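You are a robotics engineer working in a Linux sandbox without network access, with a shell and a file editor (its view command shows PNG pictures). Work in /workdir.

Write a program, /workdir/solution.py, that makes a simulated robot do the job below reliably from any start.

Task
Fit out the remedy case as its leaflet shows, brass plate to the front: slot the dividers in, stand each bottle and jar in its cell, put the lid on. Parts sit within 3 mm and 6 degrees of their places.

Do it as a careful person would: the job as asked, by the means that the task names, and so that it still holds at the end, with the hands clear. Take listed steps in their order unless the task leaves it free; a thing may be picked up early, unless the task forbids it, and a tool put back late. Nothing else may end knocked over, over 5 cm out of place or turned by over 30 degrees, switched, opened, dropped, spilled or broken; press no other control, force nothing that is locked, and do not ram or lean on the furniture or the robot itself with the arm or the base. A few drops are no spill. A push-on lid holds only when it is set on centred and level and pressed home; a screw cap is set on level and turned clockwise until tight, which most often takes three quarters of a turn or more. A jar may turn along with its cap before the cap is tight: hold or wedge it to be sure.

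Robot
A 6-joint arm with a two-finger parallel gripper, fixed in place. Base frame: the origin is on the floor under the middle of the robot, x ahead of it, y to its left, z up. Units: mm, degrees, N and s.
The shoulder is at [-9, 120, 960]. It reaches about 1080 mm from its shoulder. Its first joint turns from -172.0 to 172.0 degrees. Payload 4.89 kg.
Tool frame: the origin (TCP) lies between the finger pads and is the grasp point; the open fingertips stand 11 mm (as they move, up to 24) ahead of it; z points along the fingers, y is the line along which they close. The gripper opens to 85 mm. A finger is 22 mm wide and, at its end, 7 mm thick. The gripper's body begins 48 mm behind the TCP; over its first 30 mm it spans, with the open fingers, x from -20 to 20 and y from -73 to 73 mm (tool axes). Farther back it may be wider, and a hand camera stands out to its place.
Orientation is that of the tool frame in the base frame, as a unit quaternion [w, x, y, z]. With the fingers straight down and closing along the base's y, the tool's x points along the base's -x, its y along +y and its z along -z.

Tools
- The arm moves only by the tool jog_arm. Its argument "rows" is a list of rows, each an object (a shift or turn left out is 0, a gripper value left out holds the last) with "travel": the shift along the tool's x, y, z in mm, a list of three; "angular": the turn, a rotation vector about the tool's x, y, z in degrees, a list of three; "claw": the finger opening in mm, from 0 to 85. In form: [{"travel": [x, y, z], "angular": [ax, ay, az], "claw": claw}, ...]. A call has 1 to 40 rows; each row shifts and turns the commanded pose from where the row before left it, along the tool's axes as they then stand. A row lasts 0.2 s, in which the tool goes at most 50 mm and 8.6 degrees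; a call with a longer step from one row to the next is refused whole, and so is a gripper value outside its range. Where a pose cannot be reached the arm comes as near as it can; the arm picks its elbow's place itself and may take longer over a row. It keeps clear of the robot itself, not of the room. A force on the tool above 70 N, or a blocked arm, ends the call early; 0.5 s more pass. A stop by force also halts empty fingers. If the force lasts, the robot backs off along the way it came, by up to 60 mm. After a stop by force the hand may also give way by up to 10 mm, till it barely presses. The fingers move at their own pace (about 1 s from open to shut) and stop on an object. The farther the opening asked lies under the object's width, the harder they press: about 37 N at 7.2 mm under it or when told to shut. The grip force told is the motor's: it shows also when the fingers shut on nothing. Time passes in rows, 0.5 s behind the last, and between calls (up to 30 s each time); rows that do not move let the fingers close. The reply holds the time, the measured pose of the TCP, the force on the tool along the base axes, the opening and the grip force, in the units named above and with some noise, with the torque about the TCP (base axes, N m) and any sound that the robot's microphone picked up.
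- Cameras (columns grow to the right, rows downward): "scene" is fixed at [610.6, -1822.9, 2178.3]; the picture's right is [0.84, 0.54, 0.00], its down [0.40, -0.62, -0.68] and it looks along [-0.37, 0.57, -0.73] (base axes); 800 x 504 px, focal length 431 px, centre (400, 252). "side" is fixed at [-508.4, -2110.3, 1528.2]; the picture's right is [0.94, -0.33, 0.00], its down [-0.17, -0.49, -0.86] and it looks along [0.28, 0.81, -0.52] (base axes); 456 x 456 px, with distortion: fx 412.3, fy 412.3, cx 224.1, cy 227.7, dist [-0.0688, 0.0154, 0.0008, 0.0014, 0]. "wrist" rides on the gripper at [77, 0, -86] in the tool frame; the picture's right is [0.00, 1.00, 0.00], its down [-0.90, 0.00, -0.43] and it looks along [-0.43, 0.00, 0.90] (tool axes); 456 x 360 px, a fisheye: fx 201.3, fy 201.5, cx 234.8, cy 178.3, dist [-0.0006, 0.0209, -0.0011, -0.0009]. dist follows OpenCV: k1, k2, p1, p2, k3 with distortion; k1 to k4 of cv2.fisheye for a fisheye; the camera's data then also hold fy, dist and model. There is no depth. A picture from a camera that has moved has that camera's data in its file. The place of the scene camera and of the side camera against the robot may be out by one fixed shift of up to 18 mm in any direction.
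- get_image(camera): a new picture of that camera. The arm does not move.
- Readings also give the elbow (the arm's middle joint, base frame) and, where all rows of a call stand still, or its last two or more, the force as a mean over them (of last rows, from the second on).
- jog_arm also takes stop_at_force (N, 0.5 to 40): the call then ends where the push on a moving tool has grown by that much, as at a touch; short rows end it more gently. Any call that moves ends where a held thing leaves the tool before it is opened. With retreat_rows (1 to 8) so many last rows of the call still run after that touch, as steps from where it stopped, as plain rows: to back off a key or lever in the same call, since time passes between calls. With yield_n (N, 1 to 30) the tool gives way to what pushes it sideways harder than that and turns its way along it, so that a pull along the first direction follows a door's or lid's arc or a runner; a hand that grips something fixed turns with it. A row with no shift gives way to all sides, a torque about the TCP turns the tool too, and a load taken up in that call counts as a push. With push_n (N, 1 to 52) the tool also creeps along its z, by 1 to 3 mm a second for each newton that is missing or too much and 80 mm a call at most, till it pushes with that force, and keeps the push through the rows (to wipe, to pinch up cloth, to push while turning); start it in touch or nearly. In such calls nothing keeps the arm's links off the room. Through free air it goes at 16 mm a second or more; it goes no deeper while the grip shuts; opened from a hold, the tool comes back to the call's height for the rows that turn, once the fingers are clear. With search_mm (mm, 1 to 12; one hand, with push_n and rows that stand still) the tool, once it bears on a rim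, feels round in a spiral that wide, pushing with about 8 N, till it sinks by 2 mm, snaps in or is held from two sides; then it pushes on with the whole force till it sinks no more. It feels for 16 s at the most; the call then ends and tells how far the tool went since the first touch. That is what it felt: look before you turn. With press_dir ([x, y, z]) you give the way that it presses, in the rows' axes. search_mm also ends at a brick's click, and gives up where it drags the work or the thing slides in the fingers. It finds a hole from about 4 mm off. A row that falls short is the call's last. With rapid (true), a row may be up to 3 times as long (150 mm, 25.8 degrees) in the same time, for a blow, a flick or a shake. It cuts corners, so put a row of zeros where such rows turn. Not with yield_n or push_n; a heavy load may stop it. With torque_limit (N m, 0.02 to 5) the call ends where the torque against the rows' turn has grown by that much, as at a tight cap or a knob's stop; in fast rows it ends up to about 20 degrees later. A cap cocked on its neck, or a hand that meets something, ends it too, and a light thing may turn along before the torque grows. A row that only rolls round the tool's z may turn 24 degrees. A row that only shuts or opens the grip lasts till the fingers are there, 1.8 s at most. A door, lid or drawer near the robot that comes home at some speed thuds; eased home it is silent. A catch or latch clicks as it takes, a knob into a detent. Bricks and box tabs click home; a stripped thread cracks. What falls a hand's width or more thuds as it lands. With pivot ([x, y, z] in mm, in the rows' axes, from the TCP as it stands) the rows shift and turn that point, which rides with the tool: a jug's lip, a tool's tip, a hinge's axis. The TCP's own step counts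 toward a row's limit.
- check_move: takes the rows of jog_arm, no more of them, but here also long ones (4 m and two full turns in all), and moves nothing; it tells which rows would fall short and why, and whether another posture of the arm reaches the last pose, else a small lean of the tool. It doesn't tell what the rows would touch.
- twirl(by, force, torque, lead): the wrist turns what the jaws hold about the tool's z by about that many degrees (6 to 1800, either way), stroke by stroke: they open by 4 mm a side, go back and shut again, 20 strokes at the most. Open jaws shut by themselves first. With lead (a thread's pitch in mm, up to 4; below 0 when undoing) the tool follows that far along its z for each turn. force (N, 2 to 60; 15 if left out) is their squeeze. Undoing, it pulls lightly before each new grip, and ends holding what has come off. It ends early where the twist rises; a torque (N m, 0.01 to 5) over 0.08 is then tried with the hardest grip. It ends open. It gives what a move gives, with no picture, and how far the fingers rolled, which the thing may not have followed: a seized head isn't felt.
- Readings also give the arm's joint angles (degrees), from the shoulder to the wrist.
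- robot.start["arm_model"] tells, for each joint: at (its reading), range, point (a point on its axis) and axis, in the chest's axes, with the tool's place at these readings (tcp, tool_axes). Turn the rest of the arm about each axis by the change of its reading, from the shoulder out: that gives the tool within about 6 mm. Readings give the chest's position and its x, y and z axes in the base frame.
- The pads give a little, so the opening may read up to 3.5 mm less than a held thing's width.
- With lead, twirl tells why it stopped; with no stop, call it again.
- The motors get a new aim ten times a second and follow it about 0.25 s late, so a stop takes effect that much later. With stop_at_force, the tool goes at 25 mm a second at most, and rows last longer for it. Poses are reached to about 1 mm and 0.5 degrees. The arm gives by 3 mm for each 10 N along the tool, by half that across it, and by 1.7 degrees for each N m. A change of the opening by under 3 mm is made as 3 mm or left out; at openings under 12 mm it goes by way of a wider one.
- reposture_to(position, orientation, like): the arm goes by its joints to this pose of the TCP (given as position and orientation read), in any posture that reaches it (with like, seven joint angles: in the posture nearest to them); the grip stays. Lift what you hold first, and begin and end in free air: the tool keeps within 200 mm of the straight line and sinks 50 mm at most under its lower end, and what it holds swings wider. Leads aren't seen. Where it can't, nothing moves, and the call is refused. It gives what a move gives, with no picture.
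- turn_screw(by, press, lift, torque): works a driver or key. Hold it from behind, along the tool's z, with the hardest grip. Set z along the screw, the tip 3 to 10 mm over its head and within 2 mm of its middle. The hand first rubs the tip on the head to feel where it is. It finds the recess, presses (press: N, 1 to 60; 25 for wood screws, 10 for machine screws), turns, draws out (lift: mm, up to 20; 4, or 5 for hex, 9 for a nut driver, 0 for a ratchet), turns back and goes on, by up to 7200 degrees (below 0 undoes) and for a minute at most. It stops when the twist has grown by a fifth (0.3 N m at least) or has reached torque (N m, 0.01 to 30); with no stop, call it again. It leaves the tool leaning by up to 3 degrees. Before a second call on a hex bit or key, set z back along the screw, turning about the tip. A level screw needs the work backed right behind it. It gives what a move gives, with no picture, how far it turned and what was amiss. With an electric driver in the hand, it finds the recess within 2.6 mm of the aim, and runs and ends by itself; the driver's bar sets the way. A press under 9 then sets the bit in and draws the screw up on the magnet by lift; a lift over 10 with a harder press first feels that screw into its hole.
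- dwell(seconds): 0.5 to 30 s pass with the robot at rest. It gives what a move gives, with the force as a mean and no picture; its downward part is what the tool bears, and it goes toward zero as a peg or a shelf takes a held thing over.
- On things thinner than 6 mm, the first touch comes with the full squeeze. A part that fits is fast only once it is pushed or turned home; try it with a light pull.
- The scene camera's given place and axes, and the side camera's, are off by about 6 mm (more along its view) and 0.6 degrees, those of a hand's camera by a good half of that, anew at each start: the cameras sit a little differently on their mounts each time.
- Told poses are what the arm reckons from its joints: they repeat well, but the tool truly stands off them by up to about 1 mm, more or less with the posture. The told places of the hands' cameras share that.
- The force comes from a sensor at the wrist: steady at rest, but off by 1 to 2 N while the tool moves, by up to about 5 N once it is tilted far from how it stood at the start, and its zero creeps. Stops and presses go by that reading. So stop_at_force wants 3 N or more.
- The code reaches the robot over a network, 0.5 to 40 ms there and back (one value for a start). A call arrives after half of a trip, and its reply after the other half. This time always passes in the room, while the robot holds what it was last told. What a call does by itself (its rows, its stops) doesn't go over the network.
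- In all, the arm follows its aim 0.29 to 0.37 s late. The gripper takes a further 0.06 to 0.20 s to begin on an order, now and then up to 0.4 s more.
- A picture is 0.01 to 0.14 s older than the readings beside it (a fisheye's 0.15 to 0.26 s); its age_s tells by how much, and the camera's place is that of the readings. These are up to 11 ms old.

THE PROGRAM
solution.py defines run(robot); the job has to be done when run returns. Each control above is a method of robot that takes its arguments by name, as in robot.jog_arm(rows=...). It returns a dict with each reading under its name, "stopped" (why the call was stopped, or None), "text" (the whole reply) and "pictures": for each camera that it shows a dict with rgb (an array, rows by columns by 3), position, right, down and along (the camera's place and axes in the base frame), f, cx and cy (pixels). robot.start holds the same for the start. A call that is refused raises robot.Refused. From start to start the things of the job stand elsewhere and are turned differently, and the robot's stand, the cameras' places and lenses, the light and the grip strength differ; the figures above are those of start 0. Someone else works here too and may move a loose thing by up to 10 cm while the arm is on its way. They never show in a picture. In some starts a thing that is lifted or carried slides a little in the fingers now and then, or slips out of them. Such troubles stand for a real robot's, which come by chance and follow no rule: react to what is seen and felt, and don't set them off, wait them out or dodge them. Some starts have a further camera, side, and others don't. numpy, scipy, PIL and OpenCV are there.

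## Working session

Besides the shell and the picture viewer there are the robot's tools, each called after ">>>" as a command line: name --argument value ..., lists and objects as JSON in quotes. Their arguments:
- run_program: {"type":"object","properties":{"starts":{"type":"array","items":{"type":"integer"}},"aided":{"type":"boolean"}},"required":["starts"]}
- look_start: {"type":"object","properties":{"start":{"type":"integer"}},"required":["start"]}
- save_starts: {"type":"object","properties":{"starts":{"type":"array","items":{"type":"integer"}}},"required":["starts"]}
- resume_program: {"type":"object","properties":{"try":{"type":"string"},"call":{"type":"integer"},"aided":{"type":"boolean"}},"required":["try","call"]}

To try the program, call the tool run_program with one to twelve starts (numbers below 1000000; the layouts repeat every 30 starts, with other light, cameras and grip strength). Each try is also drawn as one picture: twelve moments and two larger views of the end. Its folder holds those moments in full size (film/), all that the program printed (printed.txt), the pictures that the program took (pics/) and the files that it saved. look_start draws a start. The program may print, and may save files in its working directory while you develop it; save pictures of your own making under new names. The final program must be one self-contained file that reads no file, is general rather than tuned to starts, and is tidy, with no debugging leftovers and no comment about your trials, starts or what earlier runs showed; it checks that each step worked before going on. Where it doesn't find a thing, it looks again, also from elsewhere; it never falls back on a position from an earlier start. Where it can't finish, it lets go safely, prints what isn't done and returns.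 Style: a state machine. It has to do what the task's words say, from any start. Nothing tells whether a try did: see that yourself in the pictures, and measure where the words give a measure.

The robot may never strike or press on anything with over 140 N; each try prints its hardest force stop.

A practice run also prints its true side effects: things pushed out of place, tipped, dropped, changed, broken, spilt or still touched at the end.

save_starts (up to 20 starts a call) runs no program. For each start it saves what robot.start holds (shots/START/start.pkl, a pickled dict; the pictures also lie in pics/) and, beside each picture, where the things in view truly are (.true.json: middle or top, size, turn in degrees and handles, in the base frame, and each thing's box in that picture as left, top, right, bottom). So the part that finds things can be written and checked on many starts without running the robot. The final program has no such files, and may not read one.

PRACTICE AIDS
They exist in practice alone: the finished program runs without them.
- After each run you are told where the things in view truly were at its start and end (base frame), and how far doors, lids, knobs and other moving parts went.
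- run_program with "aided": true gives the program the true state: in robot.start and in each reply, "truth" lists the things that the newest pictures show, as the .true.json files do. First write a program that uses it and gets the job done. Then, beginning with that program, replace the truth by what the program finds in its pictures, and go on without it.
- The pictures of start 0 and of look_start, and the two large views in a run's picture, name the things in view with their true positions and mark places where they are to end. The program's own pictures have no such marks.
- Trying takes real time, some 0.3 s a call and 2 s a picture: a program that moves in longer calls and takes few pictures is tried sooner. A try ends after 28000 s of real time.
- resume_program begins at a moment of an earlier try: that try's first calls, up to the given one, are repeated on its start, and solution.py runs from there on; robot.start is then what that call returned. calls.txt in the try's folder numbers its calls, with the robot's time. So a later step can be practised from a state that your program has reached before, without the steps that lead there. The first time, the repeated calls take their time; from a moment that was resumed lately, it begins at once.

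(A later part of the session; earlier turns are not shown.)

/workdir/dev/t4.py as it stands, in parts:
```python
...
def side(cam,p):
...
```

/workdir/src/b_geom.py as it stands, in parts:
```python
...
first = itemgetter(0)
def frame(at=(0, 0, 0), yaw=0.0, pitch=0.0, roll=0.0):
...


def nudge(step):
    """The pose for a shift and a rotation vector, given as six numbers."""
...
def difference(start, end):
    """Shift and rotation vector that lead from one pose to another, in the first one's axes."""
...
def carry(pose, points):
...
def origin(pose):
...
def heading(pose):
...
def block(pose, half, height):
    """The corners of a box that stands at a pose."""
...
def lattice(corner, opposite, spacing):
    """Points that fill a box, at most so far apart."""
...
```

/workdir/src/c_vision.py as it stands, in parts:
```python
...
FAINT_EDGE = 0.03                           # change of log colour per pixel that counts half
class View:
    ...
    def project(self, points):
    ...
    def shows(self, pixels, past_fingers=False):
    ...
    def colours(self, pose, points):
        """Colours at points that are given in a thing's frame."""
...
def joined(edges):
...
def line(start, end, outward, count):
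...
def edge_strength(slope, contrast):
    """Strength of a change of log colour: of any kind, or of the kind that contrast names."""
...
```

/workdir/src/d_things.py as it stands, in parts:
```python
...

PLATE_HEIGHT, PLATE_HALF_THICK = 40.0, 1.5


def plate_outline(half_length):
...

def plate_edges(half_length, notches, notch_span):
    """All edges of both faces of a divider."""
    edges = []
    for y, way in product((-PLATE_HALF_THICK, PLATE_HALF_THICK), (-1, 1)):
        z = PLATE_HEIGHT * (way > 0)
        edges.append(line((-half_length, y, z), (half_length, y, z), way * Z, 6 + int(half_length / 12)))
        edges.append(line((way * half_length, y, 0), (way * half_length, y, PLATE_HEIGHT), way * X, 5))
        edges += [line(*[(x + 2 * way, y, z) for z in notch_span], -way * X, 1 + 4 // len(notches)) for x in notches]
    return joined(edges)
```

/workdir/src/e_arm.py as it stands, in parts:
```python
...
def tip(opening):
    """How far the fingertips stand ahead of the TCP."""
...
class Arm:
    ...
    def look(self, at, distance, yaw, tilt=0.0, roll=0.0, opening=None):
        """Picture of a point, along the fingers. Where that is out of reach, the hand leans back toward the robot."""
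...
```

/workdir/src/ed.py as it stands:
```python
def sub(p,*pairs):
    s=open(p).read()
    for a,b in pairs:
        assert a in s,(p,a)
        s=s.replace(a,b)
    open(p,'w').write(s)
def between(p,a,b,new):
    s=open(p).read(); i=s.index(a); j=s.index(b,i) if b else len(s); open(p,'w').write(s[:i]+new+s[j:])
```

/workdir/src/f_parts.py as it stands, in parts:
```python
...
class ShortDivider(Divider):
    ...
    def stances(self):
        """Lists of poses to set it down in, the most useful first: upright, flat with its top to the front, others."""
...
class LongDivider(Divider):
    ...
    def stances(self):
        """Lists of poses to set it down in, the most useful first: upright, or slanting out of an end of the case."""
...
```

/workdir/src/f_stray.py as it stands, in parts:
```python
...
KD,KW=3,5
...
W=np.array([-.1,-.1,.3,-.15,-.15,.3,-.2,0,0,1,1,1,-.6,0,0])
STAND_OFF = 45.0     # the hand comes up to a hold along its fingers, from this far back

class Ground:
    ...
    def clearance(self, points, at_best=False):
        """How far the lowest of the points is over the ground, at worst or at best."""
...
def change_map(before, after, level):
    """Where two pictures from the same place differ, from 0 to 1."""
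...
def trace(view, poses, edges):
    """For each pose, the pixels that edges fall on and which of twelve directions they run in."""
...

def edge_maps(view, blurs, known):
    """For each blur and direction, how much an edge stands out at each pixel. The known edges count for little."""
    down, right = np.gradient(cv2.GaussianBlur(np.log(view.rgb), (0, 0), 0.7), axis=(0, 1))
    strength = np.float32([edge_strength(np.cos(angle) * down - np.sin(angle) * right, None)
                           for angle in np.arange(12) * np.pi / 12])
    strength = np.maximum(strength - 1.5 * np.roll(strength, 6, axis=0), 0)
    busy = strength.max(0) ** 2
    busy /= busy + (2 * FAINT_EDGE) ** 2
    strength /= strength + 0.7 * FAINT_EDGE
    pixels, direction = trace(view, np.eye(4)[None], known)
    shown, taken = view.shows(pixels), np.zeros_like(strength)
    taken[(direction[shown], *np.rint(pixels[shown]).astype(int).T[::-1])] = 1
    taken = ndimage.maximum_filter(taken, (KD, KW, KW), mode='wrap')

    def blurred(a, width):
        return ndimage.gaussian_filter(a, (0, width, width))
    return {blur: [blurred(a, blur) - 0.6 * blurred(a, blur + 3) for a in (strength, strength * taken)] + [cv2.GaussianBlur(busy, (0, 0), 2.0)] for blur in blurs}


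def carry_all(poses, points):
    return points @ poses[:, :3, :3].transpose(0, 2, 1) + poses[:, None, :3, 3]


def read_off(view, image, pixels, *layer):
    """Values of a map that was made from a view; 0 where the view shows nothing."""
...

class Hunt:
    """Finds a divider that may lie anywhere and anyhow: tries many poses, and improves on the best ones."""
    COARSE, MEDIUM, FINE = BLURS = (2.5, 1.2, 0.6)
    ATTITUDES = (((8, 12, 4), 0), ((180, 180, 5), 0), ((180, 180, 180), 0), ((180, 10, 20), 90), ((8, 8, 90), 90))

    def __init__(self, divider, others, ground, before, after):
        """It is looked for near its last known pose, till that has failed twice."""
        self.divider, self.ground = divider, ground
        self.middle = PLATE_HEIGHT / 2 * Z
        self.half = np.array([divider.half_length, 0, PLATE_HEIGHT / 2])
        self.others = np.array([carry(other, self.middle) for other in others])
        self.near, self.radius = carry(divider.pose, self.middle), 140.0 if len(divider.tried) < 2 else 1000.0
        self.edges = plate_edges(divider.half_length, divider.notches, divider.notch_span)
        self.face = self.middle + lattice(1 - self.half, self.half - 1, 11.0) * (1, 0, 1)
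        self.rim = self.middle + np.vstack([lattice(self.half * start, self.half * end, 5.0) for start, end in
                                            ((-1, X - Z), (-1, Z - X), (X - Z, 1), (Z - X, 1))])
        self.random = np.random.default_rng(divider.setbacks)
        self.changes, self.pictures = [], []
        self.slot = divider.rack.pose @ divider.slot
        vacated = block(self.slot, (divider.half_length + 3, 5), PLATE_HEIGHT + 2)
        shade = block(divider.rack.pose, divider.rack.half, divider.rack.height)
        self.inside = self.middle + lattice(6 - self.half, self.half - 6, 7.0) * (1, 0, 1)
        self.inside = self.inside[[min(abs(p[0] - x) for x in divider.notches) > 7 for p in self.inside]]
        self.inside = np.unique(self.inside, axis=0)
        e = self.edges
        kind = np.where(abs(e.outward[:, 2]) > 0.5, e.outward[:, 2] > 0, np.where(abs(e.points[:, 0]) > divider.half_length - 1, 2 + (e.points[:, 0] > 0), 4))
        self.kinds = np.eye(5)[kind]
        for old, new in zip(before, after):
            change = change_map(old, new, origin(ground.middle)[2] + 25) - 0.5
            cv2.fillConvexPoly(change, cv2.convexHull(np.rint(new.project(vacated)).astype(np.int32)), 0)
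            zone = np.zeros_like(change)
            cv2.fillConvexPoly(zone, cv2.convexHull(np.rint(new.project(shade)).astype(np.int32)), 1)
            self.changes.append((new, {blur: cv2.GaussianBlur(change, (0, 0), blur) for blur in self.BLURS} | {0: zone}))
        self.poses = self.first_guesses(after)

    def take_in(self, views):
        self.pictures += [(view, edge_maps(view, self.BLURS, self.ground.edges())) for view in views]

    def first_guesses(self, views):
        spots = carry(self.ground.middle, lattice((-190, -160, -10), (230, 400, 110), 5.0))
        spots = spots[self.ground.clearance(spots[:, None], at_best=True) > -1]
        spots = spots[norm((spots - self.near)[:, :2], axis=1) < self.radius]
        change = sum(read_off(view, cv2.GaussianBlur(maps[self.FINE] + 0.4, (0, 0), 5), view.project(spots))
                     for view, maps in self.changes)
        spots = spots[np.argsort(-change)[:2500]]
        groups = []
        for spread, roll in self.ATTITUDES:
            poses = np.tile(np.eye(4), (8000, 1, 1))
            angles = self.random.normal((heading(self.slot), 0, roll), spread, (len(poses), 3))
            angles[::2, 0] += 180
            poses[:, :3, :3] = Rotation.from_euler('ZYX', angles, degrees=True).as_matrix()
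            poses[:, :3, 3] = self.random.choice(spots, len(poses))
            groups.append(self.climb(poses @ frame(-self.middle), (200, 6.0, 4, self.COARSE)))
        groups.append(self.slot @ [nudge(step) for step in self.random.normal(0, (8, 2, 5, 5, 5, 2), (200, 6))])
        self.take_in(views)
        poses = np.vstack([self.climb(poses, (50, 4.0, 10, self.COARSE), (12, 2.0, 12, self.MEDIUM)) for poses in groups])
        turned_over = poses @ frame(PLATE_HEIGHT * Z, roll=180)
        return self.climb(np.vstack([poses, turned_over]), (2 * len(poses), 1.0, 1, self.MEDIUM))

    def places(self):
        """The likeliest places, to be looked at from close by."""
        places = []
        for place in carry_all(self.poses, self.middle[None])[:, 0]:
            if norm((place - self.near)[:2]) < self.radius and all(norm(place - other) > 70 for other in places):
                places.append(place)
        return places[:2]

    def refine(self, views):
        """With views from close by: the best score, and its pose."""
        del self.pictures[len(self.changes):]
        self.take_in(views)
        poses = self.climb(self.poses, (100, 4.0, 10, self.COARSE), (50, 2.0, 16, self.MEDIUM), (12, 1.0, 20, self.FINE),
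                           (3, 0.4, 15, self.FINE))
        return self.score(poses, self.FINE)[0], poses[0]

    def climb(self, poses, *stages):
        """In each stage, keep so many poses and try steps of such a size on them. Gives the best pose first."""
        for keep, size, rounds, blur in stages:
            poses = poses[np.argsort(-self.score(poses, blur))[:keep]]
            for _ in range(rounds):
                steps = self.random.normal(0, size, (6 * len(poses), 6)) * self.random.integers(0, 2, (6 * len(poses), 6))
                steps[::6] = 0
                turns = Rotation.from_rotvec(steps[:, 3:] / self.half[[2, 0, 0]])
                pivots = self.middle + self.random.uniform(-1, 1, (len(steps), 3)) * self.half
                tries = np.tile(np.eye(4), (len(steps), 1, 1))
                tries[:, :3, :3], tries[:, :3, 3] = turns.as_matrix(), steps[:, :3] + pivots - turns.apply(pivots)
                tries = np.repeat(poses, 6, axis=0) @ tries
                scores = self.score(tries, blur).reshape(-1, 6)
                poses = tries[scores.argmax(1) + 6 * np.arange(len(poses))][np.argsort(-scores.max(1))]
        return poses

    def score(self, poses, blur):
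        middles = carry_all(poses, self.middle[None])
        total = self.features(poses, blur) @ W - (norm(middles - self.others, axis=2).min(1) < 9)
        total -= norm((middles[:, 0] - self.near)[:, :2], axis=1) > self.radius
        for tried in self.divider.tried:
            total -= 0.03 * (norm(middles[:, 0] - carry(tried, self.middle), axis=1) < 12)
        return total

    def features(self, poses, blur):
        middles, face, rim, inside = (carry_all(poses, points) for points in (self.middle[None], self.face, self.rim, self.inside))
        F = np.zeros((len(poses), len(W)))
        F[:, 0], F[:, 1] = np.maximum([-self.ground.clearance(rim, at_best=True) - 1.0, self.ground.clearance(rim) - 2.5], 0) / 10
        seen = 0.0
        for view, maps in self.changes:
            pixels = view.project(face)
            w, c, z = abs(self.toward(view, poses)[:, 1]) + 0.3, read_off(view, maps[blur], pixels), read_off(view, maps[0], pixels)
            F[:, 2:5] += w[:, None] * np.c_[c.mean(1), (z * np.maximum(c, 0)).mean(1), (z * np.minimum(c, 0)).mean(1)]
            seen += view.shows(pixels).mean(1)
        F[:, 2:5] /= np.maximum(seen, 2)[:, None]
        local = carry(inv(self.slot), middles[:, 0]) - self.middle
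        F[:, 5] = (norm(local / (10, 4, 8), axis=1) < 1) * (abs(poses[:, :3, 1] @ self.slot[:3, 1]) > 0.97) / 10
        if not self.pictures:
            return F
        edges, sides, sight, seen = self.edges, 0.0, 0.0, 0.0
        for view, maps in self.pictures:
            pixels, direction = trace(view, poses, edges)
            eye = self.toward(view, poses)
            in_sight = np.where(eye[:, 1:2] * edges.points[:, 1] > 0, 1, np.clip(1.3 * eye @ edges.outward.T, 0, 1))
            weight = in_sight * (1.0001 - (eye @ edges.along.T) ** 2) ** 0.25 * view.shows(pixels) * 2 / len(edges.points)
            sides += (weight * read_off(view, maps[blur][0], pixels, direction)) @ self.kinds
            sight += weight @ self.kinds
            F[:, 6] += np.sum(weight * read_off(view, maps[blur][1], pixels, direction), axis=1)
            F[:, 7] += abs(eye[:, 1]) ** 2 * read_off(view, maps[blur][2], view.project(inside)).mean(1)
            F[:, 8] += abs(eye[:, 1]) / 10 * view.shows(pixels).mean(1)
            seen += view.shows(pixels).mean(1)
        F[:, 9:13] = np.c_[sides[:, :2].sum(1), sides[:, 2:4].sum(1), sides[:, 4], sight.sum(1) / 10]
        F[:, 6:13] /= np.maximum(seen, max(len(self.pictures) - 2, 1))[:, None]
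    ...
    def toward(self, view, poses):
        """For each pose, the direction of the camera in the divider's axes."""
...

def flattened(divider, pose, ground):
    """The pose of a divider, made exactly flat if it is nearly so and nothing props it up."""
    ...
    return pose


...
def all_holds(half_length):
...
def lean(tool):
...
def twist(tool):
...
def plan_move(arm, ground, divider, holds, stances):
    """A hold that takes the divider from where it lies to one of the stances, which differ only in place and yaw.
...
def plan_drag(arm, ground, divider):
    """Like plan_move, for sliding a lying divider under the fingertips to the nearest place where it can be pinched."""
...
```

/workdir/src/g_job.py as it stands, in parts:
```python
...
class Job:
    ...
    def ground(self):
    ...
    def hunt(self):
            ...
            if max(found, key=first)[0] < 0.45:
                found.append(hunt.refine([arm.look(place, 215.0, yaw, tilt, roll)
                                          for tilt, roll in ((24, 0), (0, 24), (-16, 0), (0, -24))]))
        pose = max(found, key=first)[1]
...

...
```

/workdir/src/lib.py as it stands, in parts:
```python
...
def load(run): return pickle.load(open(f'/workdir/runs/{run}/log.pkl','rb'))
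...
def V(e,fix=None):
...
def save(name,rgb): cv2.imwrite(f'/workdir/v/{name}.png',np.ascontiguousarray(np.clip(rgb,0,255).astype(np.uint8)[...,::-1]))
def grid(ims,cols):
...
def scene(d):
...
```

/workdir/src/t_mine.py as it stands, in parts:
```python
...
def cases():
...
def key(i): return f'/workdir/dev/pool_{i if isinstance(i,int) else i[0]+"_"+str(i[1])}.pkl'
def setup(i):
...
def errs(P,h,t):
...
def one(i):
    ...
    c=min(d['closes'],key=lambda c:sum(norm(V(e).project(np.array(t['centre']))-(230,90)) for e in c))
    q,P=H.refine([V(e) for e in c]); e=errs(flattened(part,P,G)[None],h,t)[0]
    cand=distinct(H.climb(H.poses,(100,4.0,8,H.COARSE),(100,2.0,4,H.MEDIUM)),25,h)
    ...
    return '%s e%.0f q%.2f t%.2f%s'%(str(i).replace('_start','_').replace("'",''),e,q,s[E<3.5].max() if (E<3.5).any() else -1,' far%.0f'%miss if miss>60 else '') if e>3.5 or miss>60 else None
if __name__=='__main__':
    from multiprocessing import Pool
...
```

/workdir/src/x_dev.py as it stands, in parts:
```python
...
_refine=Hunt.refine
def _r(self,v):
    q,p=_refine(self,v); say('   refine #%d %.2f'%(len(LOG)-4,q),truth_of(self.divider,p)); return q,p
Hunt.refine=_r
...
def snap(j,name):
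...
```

```bash
cd /workdir/src; cp f_stray.py /workdir/bak5/f_stray_features.py; cp t_mine.py t_learn.py /workdir/bak5; python - <<'E'
from ed import *
s=open('f_stray.py').read(); i=s.index('KD,KW'); j=s.index('STAND_OFF = '); open('f_stray.py','w').write(s[:i]+s[j:])
between('f_stray.py',"def edge_maps(","def carry_all",'''def edge_maps(view, blurs, known):
    """For each blur and direction, how much an edge stands out at each pixel. The known edges count for less."""
    down, right = np.gradient(cv2.GaussianBlur(np.log(view.rgb), (0, 0), 0.7), axis=(0, 1))
    strength = np.float32([edge_strength(np.cos(angle) * down - np.sin(angle) * right, None)
                           for angle in np.arange(12) * np.pi / 12])
    strength = np.maximum(strength - 1.5 * np.roll(strength, 6, axis=0), 0)
    pixels, direction = trace(view, np.eye(4)[None], known)
    shown, taken = view.shows(pixels), np.zeros_like(strength)
    taken[(direction[shown], *np.rint(pixels[shown]).astype(int).T[::-1])] = 1
    strength *= (1 - 0.35 * ndimage.maximum_filter(taken, (3, 5, 5), mode='wrap')) / (strength + 0.7 * FAINT_EDGE)

    def blurred(width):
        return ndimage.gaussian_filter(strength, (0, width, width))
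    return {blur: blurred(blur) - 0.6 * blurred(blur + 3) for blur in blurs}


''')
between('f_stray.py',"class Hunt:","def flattened",'''class Hunt:
    """Finds a divider that may lie anywhere and anyhow: tries many poses, and improves on the best ones."""
    COARSE, MEDIUM, FINE = BLURS = (2.5, 1.2, 0.6)
    ATTITUDES = (((6, 12, 4), 0), ((180, 3, 2), 0), ((180, 180, 5), 0), ((180, 180, 180), 0), ((180, 1, 1), 90),
                 ((6, 6, 90), 90))      # how widely yaw, pitch and roll are spread, and the roll in the middle

    def __init__(self, divider, others, ground, before, after):
        """It is looked for near its last known pose, till that has failed twice."""
        self.divider, self.ground = divider, ground
        self.slot = divider.rack.pose @ divider.slot
        self.others = np.array([carry(other, PLATE_MIDDLE) for other in others])
        self.near, self.radius = carry(divider.pose, PLATE_MIDDLE), 140.0 if len(divider.tried) < 2 else 1000.0
        self.half = np.array([divider.half_length, 0, PLATE_HEIGHT / 2])
        self.face = PLATE_MIDDLE + lattice(1 - self.half, self.half - 1, 11.0) * (1, 0, 1)
        self.rim = PLATE_MIDDLE + np.vstack([lattice(self.half * start, self.half * end, 5.0) for start, end in
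                                             ((-1, X - Z), (-1, Z - X), (X - Z, 1), (Z - X, 1))])
        sides = plate_sides(divider.half_length, divider.notches, divider.notch_span)
        self.edges = joined(sides)
        self.on_side = np.repeat(np.eye(len(sides)), [len(side.points) for side in sides], axis=0)
        self.random = np.random.default_rng(divider.setbacks)
        self.changes = [(new, self.change_maps(old, new)) for old, new in zip(before, after)]
        self.pictures = [(view, edge_maps(view, self.BLURS, ground.edges())) for view in after]
        self.poses = self.guesses(self.changed_spots())

    def change_maps(self, old, new):
        change = change_map(old, new, origin(self.ground.middle)[2] + 25) - 0.5
        vacated = new.project(block(self.slot, (self.divider.half_length + 3, 5), PLATE_HEIGHT + 2))
        cv2.fillConvexPoly(change, cv2.convexHull(np.rint(vacated).astype(np.int32)), 0)
        return {blur: cv2.GaussianBlur(change, (0, 0), blur) for blur in self.BLURS}

    def changed_spots(self):
        spots = carry(self.ground.middle, lattice((-190, -160, -10), (230, 400, 110), 5.0))
        spots = spots[self.ground.clearance(spots[:, None], at_best=True) > -1]
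        spots = spots[norm((spots - self.near)[:, :2], axis=1) < self.radius]
        change = sum(read_off(view, cv2.GaussianBlur(maps[self.FINE] + 0.4, (0, 0), 5), view.project(spots))
                     for view, maps in self.changes)
        return spots[np.argsort(-change)[:2500]]

    def guesses(self, spots):
        """Good poses in its slot and, in each attitude, on the ground at the spots."""
        groups = [self.slot @ [nudge(step) for step in self.random.normal(0, (8, 1, 4, 6, 5, 1), (1000, 6))]]
        for spread, roll in self.ATTITUDES:
            angles = self.random.normal((heading(self.slot), 0, roll), spread, (5000, 3))
            angles[::2, 0] += 180
            poses = np.tile(np.eye(4), (len(angles), 1, 1))
            poses[:, :3, :3] = Rotation.from_euler('ZYX', angles, degrees=True).as_matrix()
            poses[:, :3, 3] = self.random.choice(spots, len(poses))
            poses = poses @ frame(-PLATE_MIDDLE)
            rims = carry_all(poses, self.rim)
            poses[:, 2, 3] -= np.clip(0, self.ground.clearance(rims), self.ground.clearance(rims, at_best=True)) - 1
            groups.append(poses)
        poses = np.vstack([self.climb(poses, (120, 5.0, 4, self.COARSE), (30, 3.0, 8, self.COARSE),
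                                      (10, 2.0, 10, self.MEDIUM)) for poses in groups])
        return self.best(np.vstack([poses, poses @ frame(PLATE_HEIGHT * Z, roll=180)]), self.MEDIUM)

    def places(self):
        """The likeliest places, to be looked at from close by."""
        places = []
        for place in carry_all(self.poses, PLATE_MIDDLE[None])[:, 0]:
            if norm((place - self.near)[:2]) < self.radius and all(norm(place - other) > 70 for other in places):
                places.append(place)
        return places[:2]

    def refine(self, place, views):
        """With views of a place from close by: the best score, and its pose."""
        self.pictures[len(self.changes):] = [(view, edge_maps(view, self.BLURS, self.ground.edges())) for view in views]
        poses = np.vstack([self.poses, self.guesses(self.random.normal(place, 30, (2500, 3)))])
        poses = self.climb(poses, (60, 2.0, 12, self.MEDIUM), (16, 1.0, 20, self.FINE), (4, 0.4, 20, self.FINE))
        return self.score(poses, self.FINE)[0], poses[0]

    def best(self, poses, blur):
        """The poses from the best to the worst, without those that are much like a better one."""
        poses = poses[np.argsort(-self.score(poses, blur))]
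        corners = carry_all(poses, self.divider.corners[[0, 1, 4]]).reshape(len(poses), -1)
        return poses[np.sort(np.unique(corners // (4 * blur), axis=0, return_index=True)[1])]

    def climb(self, poses, *stages):
        """In each stage, keep so many poses and try steps of such a size on them. Gives the best pose first."""
        for keep, size, rounds, blur in stages:
            poses = self.best(poses, blur)[:keep]
            for _ in range(rounds):
                steps = self.random.normal(0, size, (6 * len(poses), 6)) * self.random.integers(0, 2, (6 * len(poses), 6))
                steps[::6] = 0
                turns = Rotation.from_rotvec(steps[:, 3:] / self.half[[2, 0, 0]])
                pivots = PLATE_MIDDLE + self.random.uniform(-1, 1, (len(steps), 3)) * self.half
                tries = np.tile(np.eye(4), (len(steps), 1, 1))
                tries[:, :3, :3], tries[:, :3, 3] = turns.as_matrix(), steps[:, :3] + pivots - turns.apply(pivots)
                tries = np.repeat(poses, 6, axis=0) @ tries
                scores = self.score(tries, blur).reshape(-1, 6)
                poses = tries[scores.argmax(1) + 6 * np.arange(len(poses))][np.argsort(-scores.max(1))]
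        return poses

    def score(self, poses, blur):
        """A good pose covers what has changed, fits the edges, rests on the ground and is not another divider's."""
        middles, face, rim = (carry_all(poses, points) for points in (PLATE_MIDDLE[None], self.face, self.rim))
        sunk, aloft = -self.ground.clearance(rim, at_best=True) - 1.0, self.ground.clearance(rim) - 2.5
        total = -0.01 * (np.maximum(sunk, 0) + np.maximum(aloft, 0)) - (norm(middles - self.others, axis=2).min(1) < 15)
        total -= norm((middles[:, 0] - self.near)[:, :2], axis=1) > self.radius
        for tried in self.divider.tried:
            total -= 0.05 * (norm(rim - carry(tried, self.rim), axis=2).mean(1) < 8)
        change, seen = 0.0, 0.0
        for view, maps in self.changes:
            pixels = view.project(face)
            change += (abs(toward(view, poses)[:, 1]) + 0.3) * read_off(view, maps[blur], pixels).mean(1)
            seen += view.shows(pixels).mean(1)
        return total + 0.35 * change / np.maximum(seen, 2) + self.edge_score(poses, blur)

    def edge_score(self, poses, blur):
        """How well all edges fit, with more weight on the two sides that fit worst."""
        edges, fits, weights, seen = self.edges, 0.0, 0.0, 0.0
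        for view, maps in self.pictures:
            pixels, direction = trace(view, poses, edges)
            eye, shown = toward(view, poses), view.shows(pixels)
            in_sight = np.where(eye[:, 1:2] * edges.points[:, 1] > 0, 1, np.clip(1.3 * eye @ edges.outward.T, 0, 1))
            weight = shown * in_sight * (1.0001 - (eye @ edges.along.T) ** 2) ** 0.25 * 2 / len(edges.points)
            fits += weight * read_off(view, maps[blur], pixels, direction) @ self.on_side
            weights, seen = weights + weight @ self.on_side, seen + shown.mean(1)
        worst = np.sort(fits / (weights + 0.02), axis=1)[:, :2]
        return np.sum(fits - 0.055 * weights, axis=1) / np.maximum(seen, len(self.pictures) - 2) + worst.sum(1) / 3


''')
sub('f_stray.py',("class Hunt:",'''def toward(view, poses):
    """For each pose of a divider, the direction of the camera in its axes."""
    eye = carry_all(inv(poses), origin(view.pose)[None])[:, 0] - PLATE_MIDDLE
    return eye / norm(eye, axis=1, keepdims=True)


class Hunt:'''),
("total -= 0.05 * (norm(rim - carry(tried, self.rim), axis=2).mean(1) < 8)","total -= 0.05 * (norm(middles[:, 0] - carry(tried, PLATE_MIDDLE), axis=1) < 12) * (poses[:, :3, 1] @ tried[:3, 1]) ** 8"))
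between('d_things.py',"\n\n\ndef plate_edges",None,'''

def plate_sides(half_length, notches, notch_span):
    """The edges of both faces of a divider: at its bottom, its top, each of its ends and its notches."""
    def pair(start, end, outward, count):
        return joined([line((start[0], y, start[1]), (end[0], y, end[1]), outward, count)
                       for y in (-PLATE_HALF_THICK, PLATE_HALF_THICK)])

    sides = [pair((-half_length, z), (half_length, z), way * Z, 6 + int(half_length / 12))
             for z, way in ((0, -1), (PLATE_HEIGHT, 1))]
    sides += [pair((way * half_length, 0), (way * half_length, PLATE_HEIGHT), way * X, 5) for way in (-1, 1)]
    return sides + [joined([pair(*[(x + 2 * way, z) for z in notch_span], -way * X, 1 + 4 // len(notches))
                            for x, way in product(notches, (-1, 1))])]
''')
sub('d_things.py',("PLATE_HEIGHT, PLATE_HALF_THICK = 40.0, 1.5\n","PLATE_HEIGHT, PLATE_HALF_THICK = 40.0, 1.5\nPLATE_MIDDLE = PLATE_HEIGHT / 2 * Z\n"))
sub('g_job.py',("""hunt.refine([arm.look(place, 215.0, yaw, tilt, roll)
                                          for""","""hunt.refine(place, [arm.look(place, 215.0, yaw, tilt, roll)
                                                 for"""))
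sub('x_dev.py',("def _r(self,v):\n    q,p=_refine(self,v)","def _r(self,*v):\n    q,p=_refine(self,*v)"))
between('t_mine.py',"    q,P=H.refine","if __name__","""    place=min(H.places(),key=lambda p:norm(p-t['centre'])); first_ok=norm(H.places()[0]-t['centre'])<60
    q,P=H.refine(place,[V(e) for e in c]); P=flattened(part,P,G); e=errs(P[None],h,t)[0]; tq=-1
    if os.path.exists(key(i)):
        o=pickle.load(open(key(i),'rb')); tq=H.score(o['P'],H.FINE)[o['E']<3.5].max(initial=-1)
    pickle.dump((P,q,e),open(key(i).replace('pool','found'),'wb'))
    return '%s e%.0f q%.2f t%.2f%s'%(str(i).replace('_start','_').replace("'",''),e,q,tq,' far%.0f'%miss if not first_ok else '') if e>3.5 or not first_ok else None
""")
E
export OMP_NUM_THREADS=1; (time python t_mine.py 2) > /tmp/mine.txt 2>&1
```

```text
Still running in the background as job /tmp/bash_jobs.1000/e6cd382797bf (pid 4763).
```

```bash
cat /tmp/mine.txt; cd /workdir/dev; python -c "
import pickle,glob,numpy as np
r=np.array([pickle.load(open(f,'rb'))[1:] for f in glob.glob('found_*')]); print(np.percentile(r,[0,10,25,50,75,90,100],axis=0).round(2).T)"
```

```text
15 of 104 4 e4 q0.31 t0.31 far2 | 9 e1 q0.48 t0.48 far35 | 17 e40 q0.35 t0.32 | 26 e7 q0.38 t0.36 | 30 e3 q0.31 t0.31 far2 | 34 e5 q0.38 t0.38 | (019_101, 7) e4 q0.64 t0.63 | (021_100, 11) e2 q0.49 t0.49 far2 | (021_100, 13) e1 q0.47 t0.47 far2 | (021_100, 17) e2 q0.44 t0.44 far1 | (021_106, 0) e2 q0.34 t0.34 far89 | (021_94, 6) e4 q0.38 t0.39 far6 | (021_94, 7) e67 q0.27 t0.25 | (021_94, 8) e10 q0.23 t0.23 | (021_99, 3) e4 q0.44 t0.44

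real	17m58.435s
user	34m5.380s
sys	0m58.316s
[[ 0.23  0.31  0.37  0.51  0.64  0.74  0.87]
 [ 0.35  0.64  0.93  1.3   2.1   3.33 67.48]]
```

```bash
cd /workdir/src; grep -n -E "^(fetch|drag)|plan|touch|  ! (tr|Tr|Mi)|found" ../runs/021_start100/dev.txt | sed 's/  */ /g' | cut -c1-130 | tail -42 | head -14; cat > t_f3.py <<'E'
import sys
exec(open('t_mine.py').read().split("if __name__")[0])
class A:
    def route(self,*w): return twist(w[2])<150
def plan(i):
    d,part,others,G=setup(i); P,q,e=pickle.load(open(key(i).replace('pool','found'),'rb')); part.pose=P; t0=time.time(); c=d['case']
    for k,st in enumerate(part.stances()):
        r=plan_move(A(),G,part,all_holds(part.half_length),[c@s for s in st])
        if r: break
    else: k='drag'; r=plan_drag(A(),G,part)
    o=[str(i)[-9:],d['name'][:1],np.rint(carry(inv(c)@part.pose,20*Z)).astype(int),'n%.0f'%np.degrees(np.arccos(abs(part.pose[2,1]))),'kind',k]
    if r:
        pose,hold,s=r; o+=['w',hold.width,np.rint(carry(hold.tool,tip(hold.opening)*Z)).astype(int),'c%.1f l%.0f %.0f t%.0f %.0f'%(hold.cost,lean(pose@hold.tool),lean(s@hold.tool),twist(pose@hold.tool),twist(s@hold.tool))]
    if k=='drag' and r: o+=[np.rint(difference(pose,s)).astype(int)]
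    return k,d['name'][:1],' '.join(map(str,o)).replace('  ',' ')
from multiprocessing import Pool
from collections import Counter
r=Pool(2).map(plan,cases(),1); print(Counter((a,b) for a,b,_ in r))
for k,n,s in r:
    if k not in (0,1) or n=='l': print(s)
E
time python t_f3.py; python - <<'E'
import json,glob,numpy as np
for f in sorted(glob.glob('/workdir/shots/*/pics/*scene.true.json'),key=lambda f:int(f.split('/')[3])):
    t=json.load(open(f)); t=t['things'] if isinstance(t,dict) else t; n={x['name']:x for x in t}
    if 'remedy case' in n and 'remedy case leaflet' in n:
        c,l=n['remedy case'],n['remedy case leaflet']; a=np.radians(c['yaw']+90); d=np.subtract(l['centre'],c['centre'])
        print(f.split('/')[3],int(d[0]*np.cos(a)+d[1]*np.sin(a)),int(-d[0]*np.sin(a)+d[1]*np.cos(a)),int(l['yaw']-c['yaw']),end=' | ')
print(l)
E
```

```text
218:drag long divider t 1144.5
219: plan w 0.0 0.0 at [ 0. 2. 20.] cost 2.0 lean 1 1 twist 23 23 to [193. 209. -4.] up -0.3
220: touch 4.0 short of aim [ 0.4 -0.5 16.4] F [0.6 0.7 0.6]
226: found [159. 249. 4.] normal 29 up 61 true [ -1.1 1.9 -19.9] tilt 109
227:fetch long divider t 1193.2
229:drag long divider t 1193.2
230: plan w 0.0 0.0 at [ 0. 2. 20.] cost 2.0 lean 19 19 twist 24 24 to [159. 233. 4.] up 0.5
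231: touch 4.0 short of aim [ 3. -0.6 10.2] F [0.5 0.4 1.2]
238: found [175. 249. 5.] normal 27 up 117 true [ 0.2 -6.9 6.4] tilt 109
239:fetch long divider t 1257.5
241:drag long divider t 1257.5
242: ! trouble the fingers cannot get at it
249: found [149. 249. 11.] normal 21 up 69 true [ -0.3 -4.4 -31.6] tilt 109
250:fetch long divider t 1309.4
Counter({(0, 's'): 51, (1, 's'): 25, (0, 'l'): 11, ('drag', 's'): 7, ('drag', 'l'): 5, (2, 'l'): 2, (1, 'l'): 1, (2, 's'): 1, (3, 's'): 1})
1 s [-1 52 12] n0 kind drag w 0.0 [ 0 2 20] c0.0 l0 0 t13 5 [ 31  0 17  0 -10  0]
3 l [127 259 32] n90 kind 0 w 3.2 [ 0 0 16] c0.0 l1 0 t59 73
8 l [171 251 -4] n18 kind 2 w 40.0 [94 -2 20] c4.2 l18 54 t65 98
9 l [177 254 -4] n17 kind drag w 0.0 [ 0 2 20] c0.0 l17 17 t27 27 [ 1 5 15 0 0 0]
10 s [-1 53 12] n0 kind drag
12 l [125 251 22] n89 kind 0 w 3.2 [ 0 0 16] c0.0 l1 0 t67 80
16 l [ 8 -31 61] n88 kind 0 w 3.2 [ 3 0 17] c0.0 l4 15 t75 73
17 l [139 252 36] n54 kind 1 w 40.0 [-50 -1 20] c1.4 l49 34 t61 115
22 l [111 216 20] n88 kind 0 w 3.2 [ 0 0 16] c0.0 l2 0 t70 82
23 l [131 258 28] n90 kind 0 w 3.2 [ 0 0 16] c0.0 l3 0 t66 81
26 l [128 255 31] n89 kind 0 w 3.2 [ 0 0 16] c0.0 l1 0 t72 88
29 l [ 6 -40 65] n89 kind 0 w 3.2 [-3 0 17] c0.0 l6 15 t90 88
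33 l [ 12 -12 57] n90 kind 0 w 3.2 [ 3 0 17] c0.0 l1 15 t87 86
35 s [ 6 72 37] n36 kind drag w 0.0 [ 0 2 20] c0.0 l36 36 t37 36 [ 3 2 0 5 -8 -2]
36 l [167 252 -3] n27 kind drag
t101', 1) s [ 26 138  1] n0 kind drag w 0.0 [ 0 2 20] c0.0 l0 0 t72 62 [ 3  0  0  0 -10  0]
t101', 7) l [13 -2 71] n89 kind 0 w 3.2 [ 0 0 16] c0.0 l4 0 t81 79
t103', 2) l [ 0 22 64] n90 kind 0 w 3.2 [ 0 0 16] c0.0 l10 0 t86 85
100', 11) l [177 250 -5] n20 kind drag w 0.0 [ 0 2 20] c2.0 l1 1 t26 35 [ 3 5 15 0 -9 3]
100', 12) l [177 250 -5] n20 kind drag w 0.0 [ 0 -2 20] c2.0 l0 0 t26 26 [ 0 -5 15 0 0 0]
100', 13) l [177 249 -4] n20 kind drag w 0.0 [ 0 2 20] c2.0 l1 1 t26 26 [ 0 5 15 0 0 0]
100', 17) l [178 249 -4] n18 kind 2 w 40.0 [85 -2 20] c3.2 l18 54 t63 102
t102', 0) s [ 0 -4 12] n0 kind drag w 0.0 [ 0 2 20] c0.0 l0 0 t12 22 [-3 0 0 0 10 0]
t102', 1) s [-1 -5 11] n0 kind drag w 0.0 [ 0 2 20] c0.0 l0 0 t12 22 [-3 0 0 0 10 0]
t102', 2) s [ 0 -4 11] n0 kind drag w 0.0 [ 0 2 20] c0.0 l0 0 t12 22 [-3 0 0 0 10 0]
t105', 1) s [-100  1  19] n90 kind 2 w 81.0 [ 0 5 27] c4.0 l45 45 t48 47
rt94', 7) s [107 219 26] n63 kind 3 w 3.2 [ 3 0 23] c0.0 l27 15 t74 81
t94', 10) l [ 3 -2 71] n89 kind 0 w 3.2 [ 0 0 16] c0.0 l3 0 t83 81
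real	0m36.479s
user	1m8.487s
sys	0m2.649s
Traceback (most recent call last):
  File "<stdin>", line 7, in <module>
NameError: name 'l' is not defined
```

```bash
cd /workdir/src; ls ../shots; cat > t_leaf.py <<'E'
exec(open('lib.py').read())
ims=[]; seen=set()
for f in sorted(glob.glob('/workdir/runs/01[4-7]*/snap.pkl')):
    run=f.split('/')[3]; n=int(run.split('start')[1])%30
    if n in seen: continue
    seen.add(n); L=load(run); S=pickle.load(open(f,'rb')); case=[s['job']['case'] for s in S if s['job']['case'] is not None][0]
    g=np.moveaxis(np.mgrid[420:-60:-3.,520:-520:-3.,-12:-11][...,0],0,-1); im=np.clip(V(L[0],L[10]['fix']).colours(case,g)-16,0,255).astype(np.uint8).copy()
    for x in (200,260): cv2.line(im,(0,int((420-x)/3)),(60,int((420-x)/3)),(0,255,255),1)
    cv2.line(im,(90,0),(90,30),(0,255,255),1); cv2.putText(im,str(n),(3,14),0,0.45,(255,255,0),1); ims.append(im)
save('a',grid(ims,4))
E
python t_leaf.py
```

```text
0
1
10
11
12
13
14
15
16
17
18
19
2
3
4
5
6
7
8
9Traceback (most recent call last):
  File "/workdir/src/t_leaf.py", line 6, in <module>
    seen.add(n); L=load(run); S=pickle.load(open(f,'rb')); case=[s['job']['case'] for s in S if s['job']['case'] is not None][0]
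                   ~~~~^^^^^
  File "<string>", line 5, in load
FileNotFoundError: [Errno 2] No such file or directory: '/workdir/runs/016_start35/log.pkl'
```

View /workdir/v/a.png

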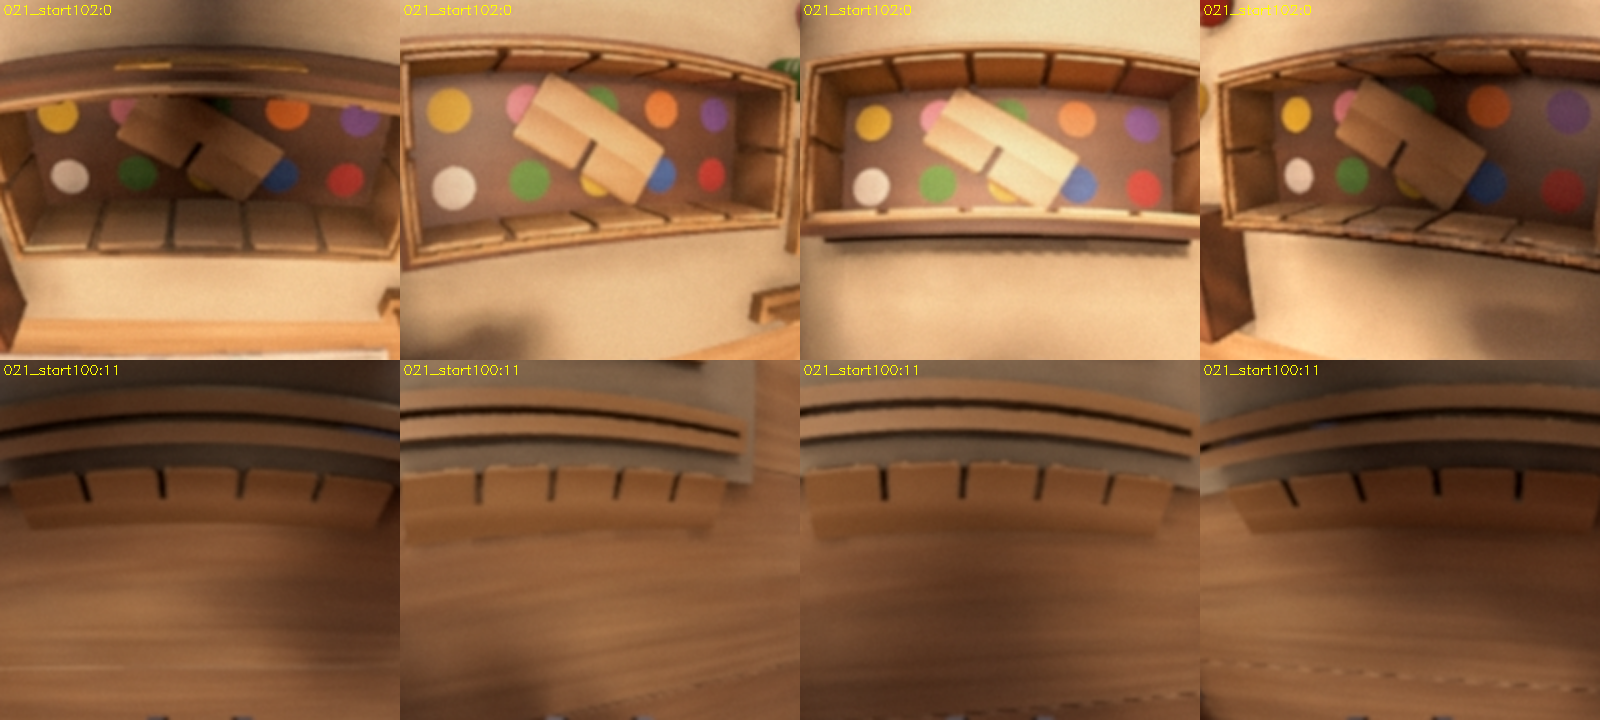

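```bash
cd /workdir/src; sed -i "s#01\[4-7\]\*/snap.pkl#0*/snap.pkl#; s#if n in seen: continue#if n in seen or not os.path.exists(f.replace('snap','log')) or 'find_case' not in load(run)[0]['tag']: continue#" t_leaf.py; rm ../v/a.png; python t_leaf.py; df -h /workdir | tail -1
```

```text
/dev/vda        252G  4.6G   77G   6% /
```

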